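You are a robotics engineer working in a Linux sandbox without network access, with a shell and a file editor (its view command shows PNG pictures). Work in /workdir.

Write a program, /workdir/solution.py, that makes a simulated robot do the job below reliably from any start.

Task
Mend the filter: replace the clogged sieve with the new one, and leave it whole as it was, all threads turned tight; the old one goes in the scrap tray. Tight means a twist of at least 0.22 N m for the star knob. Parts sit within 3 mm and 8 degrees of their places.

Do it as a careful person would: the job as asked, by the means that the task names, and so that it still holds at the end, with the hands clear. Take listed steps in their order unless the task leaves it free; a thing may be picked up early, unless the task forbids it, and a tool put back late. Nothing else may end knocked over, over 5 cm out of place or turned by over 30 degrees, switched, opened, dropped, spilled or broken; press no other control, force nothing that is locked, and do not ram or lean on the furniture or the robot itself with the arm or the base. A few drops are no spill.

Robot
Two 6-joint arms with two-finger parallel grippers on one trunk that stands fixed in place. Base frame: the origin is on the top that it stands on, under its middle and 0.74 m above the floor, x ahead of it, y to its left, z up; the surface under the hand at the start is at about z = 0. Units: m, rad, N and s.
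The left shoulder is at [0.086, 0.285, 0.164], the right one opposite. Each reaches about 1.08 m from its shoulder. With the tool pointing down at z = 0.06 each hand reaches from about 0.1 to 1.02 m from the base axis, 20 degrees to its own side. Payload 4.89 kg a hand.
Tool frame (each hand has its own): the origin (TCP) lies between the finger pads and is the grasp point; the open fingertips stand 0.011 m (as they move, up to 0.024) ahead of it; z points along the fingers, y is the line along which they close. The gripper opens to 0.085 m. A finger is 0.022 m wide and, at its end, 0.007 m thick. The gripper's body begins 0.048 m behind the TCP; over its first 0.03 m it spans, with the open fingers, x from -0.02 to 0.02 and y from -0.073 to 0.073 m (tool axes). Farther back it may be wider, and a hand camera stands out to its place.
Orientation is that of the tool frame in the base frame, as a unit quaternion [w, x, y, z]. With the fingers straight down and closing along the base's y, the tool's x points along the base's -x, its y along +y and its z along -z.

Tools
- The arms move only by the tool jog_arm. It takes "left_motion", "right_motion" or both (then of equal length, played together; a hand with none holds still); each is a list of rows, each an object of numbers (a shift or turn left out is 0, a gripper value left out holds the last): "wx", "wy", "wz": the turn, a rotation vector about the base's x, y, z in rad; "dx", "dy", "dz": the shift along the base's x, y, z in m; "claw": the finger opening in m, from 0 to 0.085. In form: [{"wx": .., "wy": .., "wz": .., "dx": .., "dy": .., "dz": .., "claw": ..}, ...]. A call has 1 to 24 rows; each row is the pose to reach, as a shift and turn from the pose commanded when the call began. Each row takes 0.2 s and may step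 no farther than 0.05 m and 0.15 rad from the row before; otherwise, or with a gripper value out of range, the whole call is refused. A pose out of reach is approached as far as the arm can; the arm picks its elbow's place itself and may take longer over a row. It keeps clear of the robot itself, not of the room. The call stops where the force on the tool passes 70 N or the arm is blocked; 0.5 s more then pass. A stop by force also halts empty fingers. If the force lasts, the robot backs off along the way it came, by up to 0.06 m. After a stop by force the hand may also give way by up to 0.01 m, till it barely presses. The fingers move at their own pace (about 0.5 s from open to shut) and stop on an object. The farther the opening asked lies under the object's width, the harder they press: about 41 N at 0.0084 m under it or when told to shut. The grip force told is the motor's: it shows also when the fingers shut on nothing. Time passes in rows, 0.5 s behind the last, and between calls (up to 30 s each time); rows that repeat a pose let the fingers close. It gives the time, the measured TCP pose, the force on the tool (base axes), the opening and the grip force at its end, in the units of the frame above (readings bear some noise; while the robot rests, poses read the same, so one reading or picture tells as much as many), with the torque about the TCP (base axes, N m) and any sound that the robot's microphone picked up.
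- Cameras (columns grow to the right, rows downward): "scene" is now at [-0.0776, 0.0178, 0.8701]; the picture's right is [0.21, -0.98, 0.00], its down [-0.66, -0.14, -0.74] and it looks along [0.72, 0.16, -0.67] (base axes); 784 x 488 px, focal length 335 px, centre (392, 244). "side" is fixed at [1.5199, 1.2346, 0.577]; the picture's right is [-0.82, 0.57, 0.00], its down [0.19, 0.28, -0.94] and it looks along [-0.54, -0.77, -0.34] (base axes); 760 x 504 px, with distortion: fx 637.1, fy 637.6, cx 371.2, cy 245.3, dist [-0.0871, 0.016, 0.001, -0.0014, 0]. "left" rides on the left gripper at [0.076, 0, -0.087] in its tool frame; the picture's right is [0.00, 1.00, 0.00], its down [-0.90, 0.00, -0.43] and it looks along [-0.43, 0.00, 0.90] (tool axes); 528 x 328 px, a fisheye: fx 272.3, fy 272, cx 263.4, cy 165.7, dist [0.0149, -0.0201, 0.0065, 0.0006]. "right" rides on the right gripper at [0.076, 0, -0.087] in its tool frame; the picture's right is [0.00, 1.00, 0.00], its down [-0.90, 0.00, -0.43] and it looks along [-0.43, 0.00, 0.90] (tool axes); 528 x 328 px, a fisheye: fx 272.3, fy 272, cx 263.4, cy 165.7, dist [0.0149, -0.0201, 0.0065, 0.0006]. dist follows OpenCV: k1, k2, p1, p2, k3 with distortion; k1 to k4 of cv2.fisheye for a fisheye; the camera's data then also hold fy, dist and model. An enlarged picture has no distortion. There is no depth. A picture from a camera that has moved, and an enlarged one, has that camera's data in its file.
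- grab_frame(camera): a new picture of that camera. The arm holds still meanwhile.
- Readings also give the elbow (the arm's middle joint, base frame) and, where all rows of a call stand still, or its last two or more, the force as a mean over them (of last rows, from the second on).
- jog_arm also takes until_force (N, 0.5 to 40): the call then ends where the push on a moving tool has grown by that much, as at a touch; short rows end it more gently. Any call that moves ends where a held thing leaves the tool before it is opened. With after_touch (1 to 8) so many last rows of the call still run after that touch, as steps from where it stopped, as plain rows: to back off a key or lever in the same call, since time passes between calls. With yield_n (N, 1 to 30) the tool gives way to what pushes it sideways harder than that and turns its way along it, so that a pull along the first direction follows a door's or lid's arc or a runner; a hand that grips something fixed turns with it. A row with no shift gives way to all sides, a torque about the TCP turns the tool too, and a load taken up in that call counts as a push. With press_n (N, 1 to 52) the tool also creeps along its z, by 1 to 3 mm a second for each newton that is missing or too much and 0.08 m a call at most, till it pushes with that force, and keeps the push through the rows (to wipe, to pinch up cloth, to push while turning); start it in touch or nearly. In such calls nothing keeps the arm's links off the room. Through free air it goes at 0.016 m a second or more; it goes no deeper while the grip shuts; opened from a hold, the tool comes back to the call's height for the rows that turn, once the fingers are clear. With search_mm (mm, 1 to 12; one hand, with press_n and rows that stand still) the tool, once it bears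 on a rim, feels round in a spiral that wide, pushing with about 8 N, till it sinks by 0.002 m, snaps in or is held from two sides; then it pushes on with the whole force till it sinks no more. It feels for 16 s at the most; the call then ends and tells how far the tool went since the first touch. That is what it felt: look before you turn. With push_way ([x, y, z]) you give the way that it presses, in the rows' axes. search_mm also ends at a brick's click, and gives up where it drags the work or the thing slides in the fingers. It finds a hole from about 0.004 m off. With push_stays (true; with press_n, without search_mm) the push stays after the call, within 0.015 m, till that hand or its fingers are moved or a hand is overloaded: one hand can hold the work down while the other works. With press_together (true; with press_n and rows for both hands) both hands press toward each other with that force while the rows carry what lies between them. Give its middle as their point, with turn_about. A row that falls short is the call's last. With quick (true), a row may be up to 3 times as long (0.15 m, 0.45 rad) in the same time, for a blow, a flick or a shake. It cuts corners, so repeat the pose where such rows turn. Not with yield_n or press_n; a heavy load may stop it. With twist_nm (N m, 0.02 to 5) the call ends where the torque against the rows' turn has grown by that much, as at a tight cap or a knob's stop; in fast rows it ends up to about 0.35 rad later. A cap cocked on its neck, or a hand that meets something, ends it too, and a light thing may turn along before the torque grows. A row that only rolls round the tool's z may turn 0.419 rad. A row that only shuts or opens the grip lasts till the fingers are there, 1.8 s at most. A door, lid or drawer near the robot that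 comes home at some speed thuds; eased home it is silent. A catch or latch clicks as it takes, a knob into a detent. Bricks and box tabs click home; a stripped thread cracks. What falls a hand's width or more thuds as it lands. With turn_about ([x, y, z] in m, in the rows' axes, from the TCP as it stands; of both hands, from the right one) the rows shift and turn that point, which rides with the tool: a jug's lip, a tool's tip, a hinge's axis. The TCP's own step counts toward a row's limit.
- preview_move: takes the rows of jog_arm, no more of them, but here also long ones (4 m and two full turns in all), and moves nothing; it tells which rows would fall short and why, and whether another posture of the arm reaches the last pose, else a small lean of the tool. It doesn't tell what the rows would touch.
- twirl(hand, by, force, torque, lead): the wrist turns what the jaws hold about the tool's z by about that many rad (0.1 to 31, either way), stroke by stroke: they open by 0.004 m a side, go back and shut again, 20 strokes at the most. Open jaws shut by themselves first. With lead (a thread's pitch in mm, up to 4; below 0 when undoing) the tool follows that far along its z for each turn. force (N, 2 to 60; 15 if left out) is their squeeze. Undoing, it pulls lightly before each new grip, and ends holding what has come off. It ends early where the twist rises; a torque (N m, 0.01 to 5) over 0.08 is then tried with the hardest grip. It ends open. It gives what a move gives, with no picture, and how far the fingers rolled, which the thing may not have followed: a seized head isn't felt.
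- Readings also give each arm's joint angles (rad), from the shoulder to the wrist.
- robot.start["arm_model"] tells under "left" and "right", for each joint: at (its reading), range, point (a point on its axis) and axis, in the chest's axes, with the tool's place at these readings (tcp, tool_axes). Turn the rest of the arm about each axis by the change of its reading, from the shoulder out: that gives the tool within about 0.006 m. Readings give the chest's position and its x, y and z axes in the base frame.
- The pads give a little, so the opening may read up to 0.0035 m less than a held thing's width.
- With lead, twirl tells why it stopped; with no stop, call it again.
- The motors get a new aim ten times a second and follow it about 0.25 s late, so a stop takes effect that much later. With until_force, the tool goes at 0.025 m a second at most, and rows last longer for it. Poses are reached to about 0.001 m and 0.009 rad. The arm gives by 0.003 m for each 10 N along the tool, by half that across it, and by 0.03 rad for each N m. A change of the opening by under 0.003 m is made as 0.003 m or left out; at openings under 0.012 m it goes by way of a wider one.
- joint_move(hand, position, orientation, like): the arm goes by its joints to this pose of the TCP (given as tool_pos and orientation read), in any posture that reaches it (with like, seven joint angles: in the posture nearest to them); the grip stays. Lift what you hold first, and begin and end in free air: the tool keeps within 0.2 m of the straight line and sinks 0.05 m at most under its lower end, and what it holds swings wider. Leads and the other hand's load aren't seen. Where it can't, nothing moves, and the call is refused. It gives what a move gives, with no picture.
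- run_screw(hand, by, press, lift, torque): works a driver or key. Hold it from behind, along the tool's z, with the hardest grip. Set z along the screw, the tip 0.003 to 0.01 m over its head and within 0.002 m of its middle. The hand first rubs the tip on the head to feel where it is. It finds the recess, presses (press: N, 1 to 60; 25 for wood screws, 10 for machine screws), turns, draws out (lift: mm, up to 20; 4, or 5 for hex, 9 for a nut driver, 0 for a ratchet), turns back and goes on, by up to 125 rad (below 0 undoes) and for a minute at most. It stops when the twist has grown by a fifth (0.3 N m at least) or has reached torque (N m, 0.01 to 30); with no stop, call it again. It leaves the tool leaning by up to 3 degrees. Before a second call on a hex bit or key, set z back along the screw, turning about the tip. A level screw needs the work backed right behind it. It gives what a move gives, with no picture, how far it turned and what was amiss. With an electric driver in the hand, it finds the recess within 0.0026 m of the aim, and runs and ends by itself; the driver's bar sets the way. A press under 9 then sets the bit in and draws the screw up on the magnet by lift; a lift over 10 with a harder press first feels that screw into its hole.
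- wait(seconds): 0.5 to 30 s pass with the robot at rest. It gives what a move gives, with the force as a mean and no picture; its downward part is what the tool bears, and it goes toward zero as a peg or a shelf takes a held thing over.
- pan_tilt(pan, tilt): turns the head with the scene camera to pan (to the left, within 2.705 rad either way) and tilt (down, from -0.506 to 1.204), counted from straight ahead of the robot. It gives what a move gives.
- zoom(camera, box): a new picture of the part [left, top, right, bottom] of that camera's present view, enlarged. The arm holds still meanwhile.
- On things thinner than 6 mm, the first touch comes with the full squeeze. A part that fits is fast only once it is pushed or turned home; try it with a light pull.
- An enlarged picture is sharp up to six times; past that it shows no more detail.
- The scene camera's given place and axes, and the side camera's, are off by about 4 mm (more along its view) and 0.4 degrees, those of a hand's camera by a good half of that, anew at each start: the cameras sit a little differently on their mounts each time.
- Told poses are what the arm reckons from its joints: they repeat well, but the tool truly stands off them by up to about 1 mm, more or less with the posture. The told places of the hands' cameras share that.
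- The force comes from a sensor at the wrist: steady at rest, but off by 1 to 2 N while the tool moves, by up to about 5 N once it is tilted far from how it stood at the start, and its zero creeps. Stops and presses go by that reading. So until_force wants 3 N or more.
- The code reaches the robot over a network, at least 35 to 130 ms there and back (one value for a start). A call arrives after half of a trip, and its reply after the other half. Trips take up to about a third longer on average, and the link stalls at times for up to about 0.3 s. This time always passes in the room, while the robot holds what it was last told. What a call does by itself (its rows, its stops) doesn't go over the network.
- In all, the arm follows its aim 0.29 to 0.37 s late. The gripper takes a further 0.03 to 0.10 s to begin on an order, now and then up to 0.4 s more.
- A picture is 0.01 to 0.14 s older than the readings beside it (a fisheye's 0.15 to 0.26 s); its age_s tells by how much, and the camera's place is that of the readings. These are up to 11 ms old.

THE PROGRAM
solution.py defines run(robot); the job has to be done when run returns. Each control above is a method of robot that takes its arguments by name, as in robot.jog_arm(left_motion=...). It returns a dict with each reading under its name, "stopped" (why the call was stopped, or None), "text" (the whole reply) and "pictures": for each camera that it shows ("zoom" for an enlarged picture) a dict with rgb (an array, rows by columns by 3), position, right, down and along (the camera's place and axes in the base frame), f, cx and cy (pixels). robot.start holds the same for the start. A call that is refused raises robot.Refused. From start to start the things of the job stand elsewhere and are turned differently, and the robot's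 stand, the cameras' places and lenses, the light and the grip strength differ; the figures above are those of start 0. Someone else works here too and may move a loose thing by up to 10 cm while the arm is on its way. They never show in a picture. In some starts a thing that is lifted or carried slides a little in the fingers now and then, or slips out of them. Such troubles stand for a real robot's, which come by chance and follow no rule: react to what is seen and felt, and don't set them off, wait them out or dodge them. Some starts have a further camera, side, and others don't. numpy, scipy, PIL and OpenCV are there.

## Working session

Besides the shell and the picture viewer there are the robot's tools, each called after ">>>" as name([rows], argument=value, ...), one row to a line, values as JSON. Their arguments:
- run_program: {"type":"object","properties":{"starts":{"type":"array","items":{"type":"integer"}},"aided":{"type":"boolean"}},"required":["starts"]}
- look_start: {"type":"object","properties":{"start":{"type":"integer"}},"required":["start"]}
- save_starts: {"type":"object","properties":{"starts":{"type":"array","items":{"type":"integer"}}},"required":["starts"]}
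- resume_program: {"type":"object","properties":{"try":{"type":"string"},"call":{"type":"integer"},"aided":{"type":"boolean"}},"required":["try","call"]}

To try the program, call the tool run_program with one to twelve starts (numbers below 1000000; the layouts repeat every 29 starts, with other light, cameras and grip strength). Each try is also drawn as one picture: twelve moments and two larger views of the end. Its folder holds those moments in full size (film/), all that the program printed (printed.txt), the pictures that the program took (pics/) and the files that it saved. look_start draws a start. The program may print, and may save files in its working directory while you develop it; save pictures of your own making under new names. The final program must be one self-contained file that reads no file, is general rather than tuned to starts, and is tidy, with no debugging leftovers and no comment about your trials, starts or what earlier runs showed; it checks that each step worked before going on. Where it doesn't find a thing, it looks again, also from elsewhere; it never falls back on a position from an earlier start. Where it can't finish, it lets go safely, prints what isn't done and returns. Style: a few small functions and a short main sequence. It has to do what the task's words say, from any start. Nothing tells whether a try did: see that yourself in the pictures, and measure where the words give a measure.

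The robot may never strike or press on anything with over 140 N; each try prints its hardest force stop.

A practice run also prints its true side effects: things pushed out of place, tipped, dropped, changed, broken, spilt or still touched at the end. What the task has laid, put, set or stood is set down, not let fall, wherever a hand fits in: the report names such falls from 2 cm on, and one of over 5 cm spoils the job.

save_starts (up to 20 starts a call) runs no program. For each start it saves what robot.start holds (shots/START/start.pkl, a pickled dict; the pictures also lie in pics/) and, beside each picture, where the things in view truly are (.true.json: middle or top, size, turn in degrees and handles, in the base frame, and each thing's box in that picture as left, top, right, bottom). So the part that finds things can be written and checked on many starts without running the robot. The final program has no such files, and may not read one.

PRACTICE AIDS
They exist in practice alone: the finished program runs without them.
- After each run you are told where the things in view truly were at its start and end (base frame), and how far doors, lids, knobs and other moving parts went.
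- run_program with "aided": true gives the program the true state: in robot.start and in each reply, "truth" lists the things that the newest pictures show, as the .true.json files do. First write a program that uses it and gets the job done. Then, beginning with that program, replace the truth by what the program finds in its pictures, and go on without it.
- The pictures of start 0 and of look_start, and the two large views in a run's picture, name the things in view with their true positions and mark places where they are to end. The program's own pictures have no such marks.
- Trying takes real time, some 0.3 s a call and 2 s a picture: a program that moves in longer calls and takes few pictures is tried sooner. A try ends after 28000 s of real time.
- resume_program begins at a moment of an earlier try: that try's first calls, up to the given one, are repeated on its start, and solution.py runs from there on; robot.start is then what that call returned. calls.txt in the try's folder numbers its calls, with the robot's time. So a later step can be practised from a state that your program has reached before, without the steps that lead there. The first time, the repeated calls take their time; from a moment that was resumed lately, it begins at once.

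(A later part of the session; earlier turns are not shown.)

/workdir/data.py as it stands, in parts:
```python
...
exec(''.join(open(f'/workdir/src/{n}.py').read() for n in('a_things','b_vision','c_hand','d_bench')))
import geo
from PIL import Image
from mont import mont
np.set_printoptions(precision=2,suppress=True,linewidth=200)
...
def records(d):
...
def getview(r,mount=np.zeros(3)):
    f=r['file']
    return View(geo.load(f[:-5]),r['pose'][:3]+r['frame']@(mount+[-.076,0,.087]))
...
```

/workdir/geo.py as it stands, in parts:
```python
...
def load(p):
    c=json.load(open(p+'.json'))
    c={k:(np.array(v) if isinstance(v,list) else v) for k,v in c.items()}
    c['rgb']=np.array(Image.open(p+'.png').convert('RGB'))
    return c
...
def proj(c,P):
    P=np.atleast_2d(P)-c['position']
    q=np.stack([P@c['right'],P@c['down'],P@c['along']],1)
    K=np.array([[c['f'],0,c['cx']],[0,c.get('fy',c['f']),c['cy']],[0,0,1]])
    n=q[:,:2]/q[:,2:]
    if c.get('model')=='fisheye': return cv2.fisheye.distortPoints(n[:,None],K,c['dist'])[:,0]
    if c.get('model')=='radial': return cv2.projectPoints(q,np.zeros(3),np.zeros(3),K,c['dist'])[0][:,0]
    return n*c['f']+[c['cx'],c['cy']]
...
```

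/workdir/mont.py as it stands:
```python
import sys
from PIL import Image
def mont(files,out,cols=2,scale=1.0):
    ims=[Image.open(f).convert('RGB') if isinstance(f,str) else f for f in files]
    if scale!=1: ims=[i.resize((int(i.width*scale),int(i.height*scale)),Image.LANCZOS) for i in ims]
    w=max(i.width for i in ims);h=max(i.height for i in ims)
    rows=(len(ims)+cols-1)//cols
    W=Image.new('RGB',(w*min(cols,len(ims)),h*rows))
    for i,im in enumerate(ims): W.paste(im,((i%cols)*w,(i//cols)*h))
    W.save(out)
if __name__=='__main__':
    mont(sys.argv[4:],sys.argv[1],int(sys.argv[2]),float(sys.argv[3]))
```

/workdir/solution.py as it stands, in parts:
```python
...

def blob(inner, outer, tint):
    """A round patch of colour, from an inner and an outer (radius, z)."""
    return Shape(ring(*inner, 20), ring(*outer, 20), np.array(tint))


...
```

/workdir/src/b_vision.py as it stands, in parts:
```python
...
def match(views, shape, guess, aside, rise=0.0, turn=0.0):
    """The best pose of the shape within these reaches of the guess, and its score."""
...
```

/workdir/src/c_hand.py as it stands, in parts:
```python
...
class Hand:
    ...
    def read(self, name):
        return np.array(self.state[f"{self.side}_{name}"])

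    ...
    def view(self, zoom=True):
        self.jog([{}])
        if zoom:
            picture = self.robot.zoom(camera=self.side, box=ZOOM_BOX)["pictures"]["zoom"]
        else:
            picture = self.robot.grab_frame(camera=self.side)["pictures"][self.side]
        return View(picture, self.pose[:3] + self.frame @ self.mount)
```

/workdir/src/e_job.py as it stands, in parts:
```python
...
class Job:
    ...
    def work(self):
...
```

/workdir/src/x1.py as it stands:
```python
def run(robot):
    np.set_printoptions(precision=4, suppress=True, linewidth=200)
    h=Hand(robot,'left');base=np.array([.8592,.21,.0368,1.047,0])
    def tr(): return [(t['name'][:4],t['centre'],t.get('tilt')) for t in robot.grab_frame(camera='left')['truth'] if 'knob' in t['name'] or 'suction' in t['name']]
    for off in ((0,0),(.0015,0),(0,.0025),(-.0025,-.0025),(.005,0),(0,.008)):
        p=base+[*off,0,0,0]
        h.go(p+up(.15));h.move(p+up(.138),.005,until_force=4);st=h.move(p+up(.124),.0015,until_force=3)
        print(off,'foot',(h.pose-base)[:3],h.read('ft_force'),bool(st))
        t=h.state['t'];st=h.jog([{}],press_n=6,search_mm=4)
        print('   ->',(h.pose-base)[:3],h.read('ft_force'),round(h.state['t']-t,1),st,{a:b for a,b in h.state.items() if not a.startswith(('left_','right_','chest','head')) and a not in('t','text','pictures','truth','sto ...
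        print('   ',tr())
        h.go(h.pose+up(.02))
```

View /workdir/runs/013_start0/film.png

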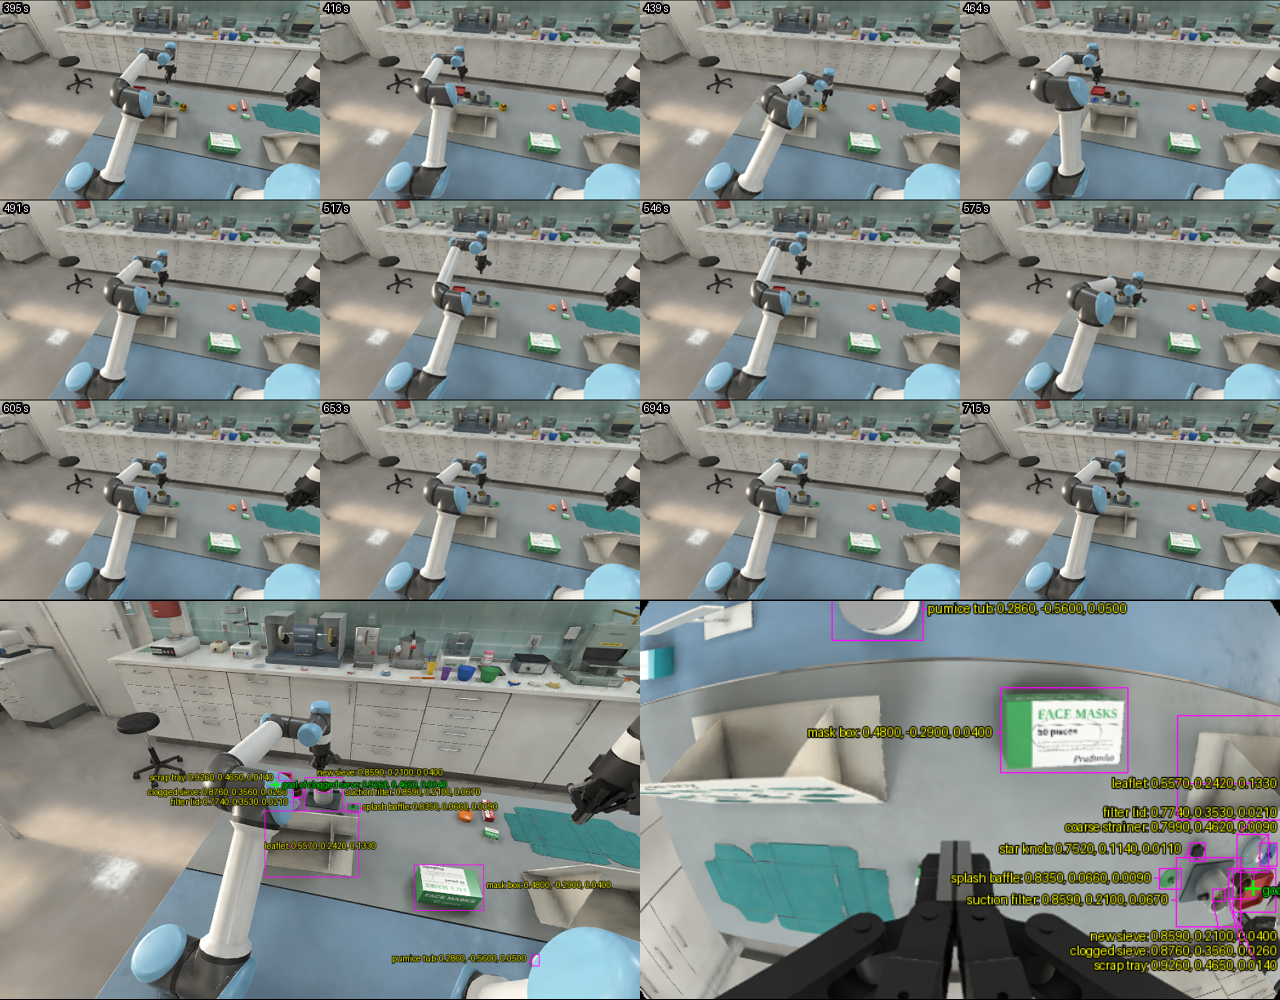

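```bash
cd /workdir && mkdir -p old && cp -r src old/src_v1 && rm src/x1.py && cat > src/a_things.py <<'E'
"""Replaces the clogged sieve of the suction filter and puts the filter together again.

A pose is [x, y, z, yaw, lean] in the base frame: a lean about the own y axis, then a yaw.
A thing's origin is the middle of its foot. A hand's is its TCP, with z up along the wrist
and the fingers closing along y.
"""
from collections import namedtuple
from dataclasses import dataclass

import cv2
import numpy as np
from scipy.spatial.transform import Rotation


class Setback(Exception):
    """A step did not work."""


def require(condition, complaint):
    if not condition:
        raise Setback(complaint)


def axes(poses):
    """The rotation matrices of poses."""
    return Rotation.from_euler("ZY", np.asarray(poses)[..., 3:] * [1, -1]).as_matrix()


def placed(points, poses):
    """Where a body's points lie when it stands at each of the poses."""
    return poses[:, None, :3] + points @ axes(poses).transpose(0, 2, 1)


def grid(*values):
    """All combinations of the values, one to a row."""
    return np.stack(np.meshgrid(*values, indexing="ij"), -1).reshape(-1, len(values))


def up(height):
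    return np.array([0, 0, height, 0, 0.0])


def apart(poses, other):
    """The level distance between poses."""
    return np.linalg.norm((poses - other)[..., :2], axis=-1)


# ---------------------------------------------------------------- the things

# Pairs of points on both sides of a thing's edges, and the step in log colour between them.
Shape = namedtuple("Shape", "inner outer tint")


def ring(radius, z, count=60, lobes=0.0):
    angle = np.arange(count) * 2 * np.pi / count
    radius = radius + lobes * np.cos(6 * angle)
    return np.c_[radius * np.cos(angle), radius * np.sin(angle), np.full(count, z)]


def blob(inner, outer, tint):
    """A round patch of colour, from an inner and an outer (radius, z)."""
    return Shape(ring(*inner, 20), ring(*outer, 20), np.array(tint))


def rims(*circles, lobes=0.0):
    """The sharp edges of a thing, each as (radius, z)."""
    inner, outer = (np.vstack([ring(r + side, z, lobes=lobes) for r, z in circles]) for side in (-0.0005, 0.0005))
    return Shape(inner, outer, None)


def border(corners, inward, tint):
    """Straight edges along the corners; inward is each corner's step toward the inside."""
    share = np.linspace(0.08, 0.92, 12)[:, None, None]
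    sides = (corners + inward, corners - inward)
    return Shape(*((c[:-1] + share * np.diff(c, axis=0)).reshape(-1, 3) for c in sides), np.array(tint))


@dataclass(eq=False)
class Thing:
    """An upright box with rounded corners, and how it looks and is handled."""

    name: str
    radius: float
    height: float
    rough: Shape = None    # its colour, to find it
    fine: Shape = None     # its edges, to measure it
    held: Shape = None     # its edges between the fingers, where they differ
    half: tuple = (0, 0)   # half the straight lengths of its sides
    turn: float = 0.0      # half the turn after which it looks the same; 0 if it is round
    seat: float = 0.0      # the height of its foot in the filter
    width: float = 0.018   # of its grip
    grip: float = 0.011    # the TCP's height over its top
    lean: float = 0.0      # the hand's lean that keeps the palm off the stud


SQUARE = np.array([[-1, -1, 0], [1, -1, 0], [1, 1, 0], [-1, 1, 0], [-1, -1, 0]])
HOLE = 0.0046
SIEVE = dict(fine=rims((0.0332, 0.036), (0.0298, 0.0365), (0.0091, 0.052), (HOLE, 0.052)), seat=0.014, grip=0.006, lean=-0.35)

KNOB = Thing("star knob", 0.0205, 0.021, blob((0.012, 0.021), (0.027, 0.012), (-0.6, -0.65, -0.65)),
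             rims((0.0175, 0.020), lobes=0.0024), rims((0.0175, np.repeat([0.0215, 0.011, 0.011, 0.0215], 15)), lobes=0.0024),
             turn=np.pi / 6, seat=0.120, width=0.0357, grip=0.008)
LID = Thing("filter lid", 0.049, 0.042, blob((0.011, 0.042), (0.023, 0.03), (0.45, 0.3, 0.3)),
            rims((0.049, 0.028), (0.015, 0.042), (HOLE, 0.042)), seat=0.078, width=0.030)
BAFFLE = Thing("splash baffle", 0.030, 0.018, blob((0.025, 0.003), (0.036, 0), (-0.5, 0, -0.4)),
               rims((0.0302, 0.0025), (0.009, 0.018), (HOLE, 0.018)), seat=0.084)
STRAINER = Thing("coarse strainer", 0.039, 0.018, blob((0.036, 0.003), (0.045, 0), (-0.6, -0.3, 0.1)),
                 rims((0.039, 0.003), (0.009, 0.018), (HOLE, 0.018)), seat=0.066)
NEW_SIEVE = Thing("new sieve", 0.033, 0.052, blob((0.027, 0.025), (0.044, 0.018), (-0.1, -0.3, -1.2)), **SIEVE)
OLD_SIEVE = Thing("clogged sieve", 0.033, 0.052, blob((0.027, 0.025), (0.044, 0.018), (-0.7, -0.9, -1.2)), **SIEVE)
FILTER = Thing("suction filter", 0.05, 0.136, blob((0.043, 0.085), (0.05, 0.085), (0.5, 0.45, 0.4)),
               rims((0.0453, 0.085), (0.0409, 0.085)))
BASE = Thing("filter's base", 0.095, 0.05)
TRAY = Thing("scrap tray", 0.01, 0.028, blob((0.048, 0.015), (0.098, 0.01), (0, -1, -1)),
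             border(SQUARE * [0.0635, 0.0585, 0] + [0, 0, 0.027], SQUARE * -0.002, (0, -0.9, -0.9)),
             half=(0.057, 0.052), turn=np.pi / 2)
LEAFLET = Thing("leaflet", 0.012, 0.316, half=(0, 0.21),
                rough=border(SQUARE[:, ::-1] * [0, 0.21, 0.153] + [0, 0, 0.153], SQUARE[:, ::-1] * -0.005, (0.25, 0.25, 0.22)))
E
cat >> src/b_vision.py <<'E'


def locate(view, thing, guess):
    """The pose at which a close picture shows a thing, near the guess or farther off; None if at none."""
    for reach in (0.025, 0.12):
        pose, colour = match([view], thing.rough, guess, reach)
        pose, _ = match([view], thing.fine, pose, 0.008, 0, thing.turn)
        pose, edges = match([view], thing.fine, pose, 0.003, 0.007, min(thing.turn, 0.02))
        if colour > 0.45 and edges > 0.5:
            return pose
    return None


def bare(views, feet, radius):
    """Whether the pictures show nothing but the bench round each of the places."""
    colours = np.array([view.colours(placed(disc(radius), feet)) for view in views])
    steps = colours - np.nanmedian(colours, axis=(1, 2), keepdims=True)
    oddness = np.ptp(steps, axis=-1) + 0.15 * np.abs(steps.mean(-1))
    return np.fmin.reduce(oddness).max(1) < 0.15
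E
python3 - <<'E'
p='/workdir/src/a_things.py';s=open(p).read()
s=s.replace('''def blob(inner''','''def disc(radius):
    return np.vstack([ring(radius, 0, 12), ring(radius / 2, 0, 6)])


def blob(inner''')
open(p,'w').write(s)
p='/workdir/data.py';s=open(p).read()
s=s.replace("import geo\n","import geo\nBOWL=FILTER\n")
open(p,'w').write(s)
E
cat > t10.py <<'E'
from data import *
import collections
M=pickle.load(open('mounts.pkl','rb'));S=collections.defaultdict(list);ims=[]
def loc(view,thing,guess,reach):
    pose, colour = match([view], thing.rough, guess, reach)
    pose, _ = match([view], thing.fine, pose, 0.008, 0, thing.turn)
    pose, edges = match([view], thing.fine, pose, 0.003, 0.007, min(thing.turn, 0.02))
    return pose,colour,edges
t0=time.time()
for d in sorted(glob.glob('runs/011_*')):
    R=records(d);m=M[d];done=collections.Counter()
    for r in R:
        v=getview(r,m*(r['side']=='left'));th=r['th']
        if r['kind']=='held':
            if th is KNOB:
                g=np.array([*(r['pose'][:3]-[0,0,KNOB.height+.016]),r['pose'][3],0])
                q,t=match([v],th.held,g,.004,.009);S['heldknob'].append([*((q-r['T'])[:3]@r['frame']*1000),t])
            continue
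        key=th.name,r['side'],r['T'][2]>.05;done[key]+=1
        if done[key]>2 or (th is LID and r['load']!='star knob' and np.linalg.norm(np.array(r['truth']['star knob']['centre'][:2])-r['T'][:2])<.01): continue
        q,c,e=loc(v,th,r['T']+[.011,-.007,0,.3,0],.025);S['near',key].append([*((q-r['T'])[:3]*1000),c,e])
        g=r['T']+[.06,-.05,0,0,0]
        q,c,e=loc(v,th,g,.025);S['absent',key].append([c,e,min(c-.45,e-.5)])
        q,c,e=loc(v,th,g,.12);S['wide',key].append([apart(q,r['T'])*1000,c,e])
    V=pickle.load(open(d+'/recs.pkl','rb'));V=[x for x in V if x['kind']=='view'][:3]
    for x,f in zip(V,[f for f in sorted(glob.glob(d+'/pics/*.json')) if '/000_' not in f]):x['file']=f
    V=[getview(x) for x in V]
    feet=np.array([.86,.21,0,0,0])+grid(np.arange(-0.3, 0.15, 0.012), np.arange(-0.3, 0.365, 0.012), [0], [0], [0])
    ok=bare(V,feet,.04);im=V[1].picture['rgb'].copy()
    for (u,w),o in zip(geo.proj(dict(V[1].picture,position=V[1].origin),feet[:,:3]),ok): cv2.circle(im,(int(u),int(w)),0,(0,255,0) if o else (255,0,0),-1)
    ims.append(Image.fromarray(im).crop((20,30,480,260)))
for k,v in sorted(S.items(),key=str): v=np.array(v);print(k,len(v),'min',v.min(0),'max',v.max(0))
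mont(ims,'view/m1.png',3,1.1);print(time.time()-t0)
E
python3 t10.py
```

```text
heldknob 5 min [-1.71 -0.91  1.13  0.7 ] max [-0.42  0.93  3.7   0.79]
('absent', ('coarse strainer', 'left', np.False_)) 9 min [ 0.05  0.11 -0.4 ] max [ 0.25  0.38 -0.2 ]
('absent', ('filter lid', 'left', np.False_)) 6 min [ 0.13  0.1  -0.4 ] max [ 0.49  0.3  -0.2 ]
('absent', ('new sieve', 'left', np.False_)) 10 min [ 0.18  0.29 -0.27] max [ 0.37  0.83 -0.08]
('absent', ('new sieve', 'right', np.False_)) 8 min [ 0.13  0.1  -0.4 ] max [0.79 0.83 0.33]
('absent', ('scrap tray', 'left', np.False_)) 10 min [ 0.19  0.19 -0.31] max [0.59 0.75 0.14]
('absent', ('splash baffle', 'left', np.False_)) 7 min [ 0.19  0.13 -0.37] max [ 0.44  0.46 -0.06]
('absent', ('star knob', 'left', np.False_)) 6 min [ 0.5   0.32 -0.18] max [0.99 0.79 0.29]
('absent', ('star knob', 'left', np.True_)) 24 min [ 0.32  0.29 -0.21] max [ 0.66  0.45 -0.05]
('absent', ('suction filter', 'left', np.False_)) 20 min [ 0.21  0.2  -0.3 ] max [ 0.34  0.33 -0.17]
('near', ('coarse strainer', 'left', np.False_)) 9 min [-0.71 -1.02  0.7   0.94  0.69] max [0.86 1.39 1.75 0.99 0.76]
('near', ('filter lid', 'left', np.False_)) 6 min [-0.8  -0.09 -1.58  0.94  0.66] max [0.43 0.52 0.35 0.99 0.71]
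('near', ('new sieve', 'left', np.False_)) 10 min [-0.89 -1.47  0.7   0.86  0.82] max [0.9  1.13 1.4  0.91 0.86]
('near', ('new sieve', 'right', np.False_)) 8 min [-1.6  -2.4  -4.2   0.75  0.83] max [ 3.46  4.96 -0.53  0.84  0.85]
('near', ('scrap tray', 'left', np.False_)) 10 min [ -9.09 -38.52  -2.74   0.52   0.38] max [3.01 0.38 4.57 0.59 0.74]
('near', ('splash baffle', 'left', np.False_)) 7 min [-0.39 -0.89 -1.23  0.81  0.64] max [1.09 1.02 0.35 0.91 0.7 ]
('near', ('star knob', 'left', np.False_)) 6 min [-0.68 -0.22  0.53  0.97  0.71] max [0.24 0.43 1.4  0.99 0.79]
('near', ('star knob', 'left', np.True_)) 24 min [-0.76 -3.85 -6.48  0.72  0.65] max [0.68 3.8  9.1  0.98 0.88]
('near', ('suction filter', 'left', np.False_)) 20 min [-0.64 -0.88 -0.35  0.87  0.83] max [1.46 1.84 0.18 0.91 0.89]
('wide', ('coarse strainer', 'left', np.False_)) 9 min [0.26 0.94 0.69] max [1.59 0.99 0.76]
('wide', ('filter lid', 'left', np.False_)) 6 min [0.22 0.94 0.66] max [0.8  0.99 0.71]
('wide', ('new sieve', 'left', np.False_)) 10 min [0.4  0.87 0.82] max [1.5  0.92 0.86]
('wide', ('new sieve', 'right', np.False_)) 8 min [0.13 0.75 0.83] max [5.8  0.82 0.85]
('wide', ('scrap tray', 'left', np.False_)) 10 min [0.68 0.52 0.25] max [136.74   0.59   0.71]
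('wide', ('splash baffle', 'left', np.False_)) 7 min [0.24 0.81 0.65] max [1.49 0.91 0.7 ]
('wide', ('star knob', 'left', np.False_)) 6 min [0.18 0.97 0.71] max [0.66 0.99 0.79]
('wide', ('star knob', 'left', np.True_)) 24 min [0.01 0.76 0.42] max [71.23  0.98  0.88]
('wide', ('suction filter', 'left', np.False_)) 20 min [0.07 0.85 0.83] max [2.39 0.91 0.89]
31.271488428115845
```

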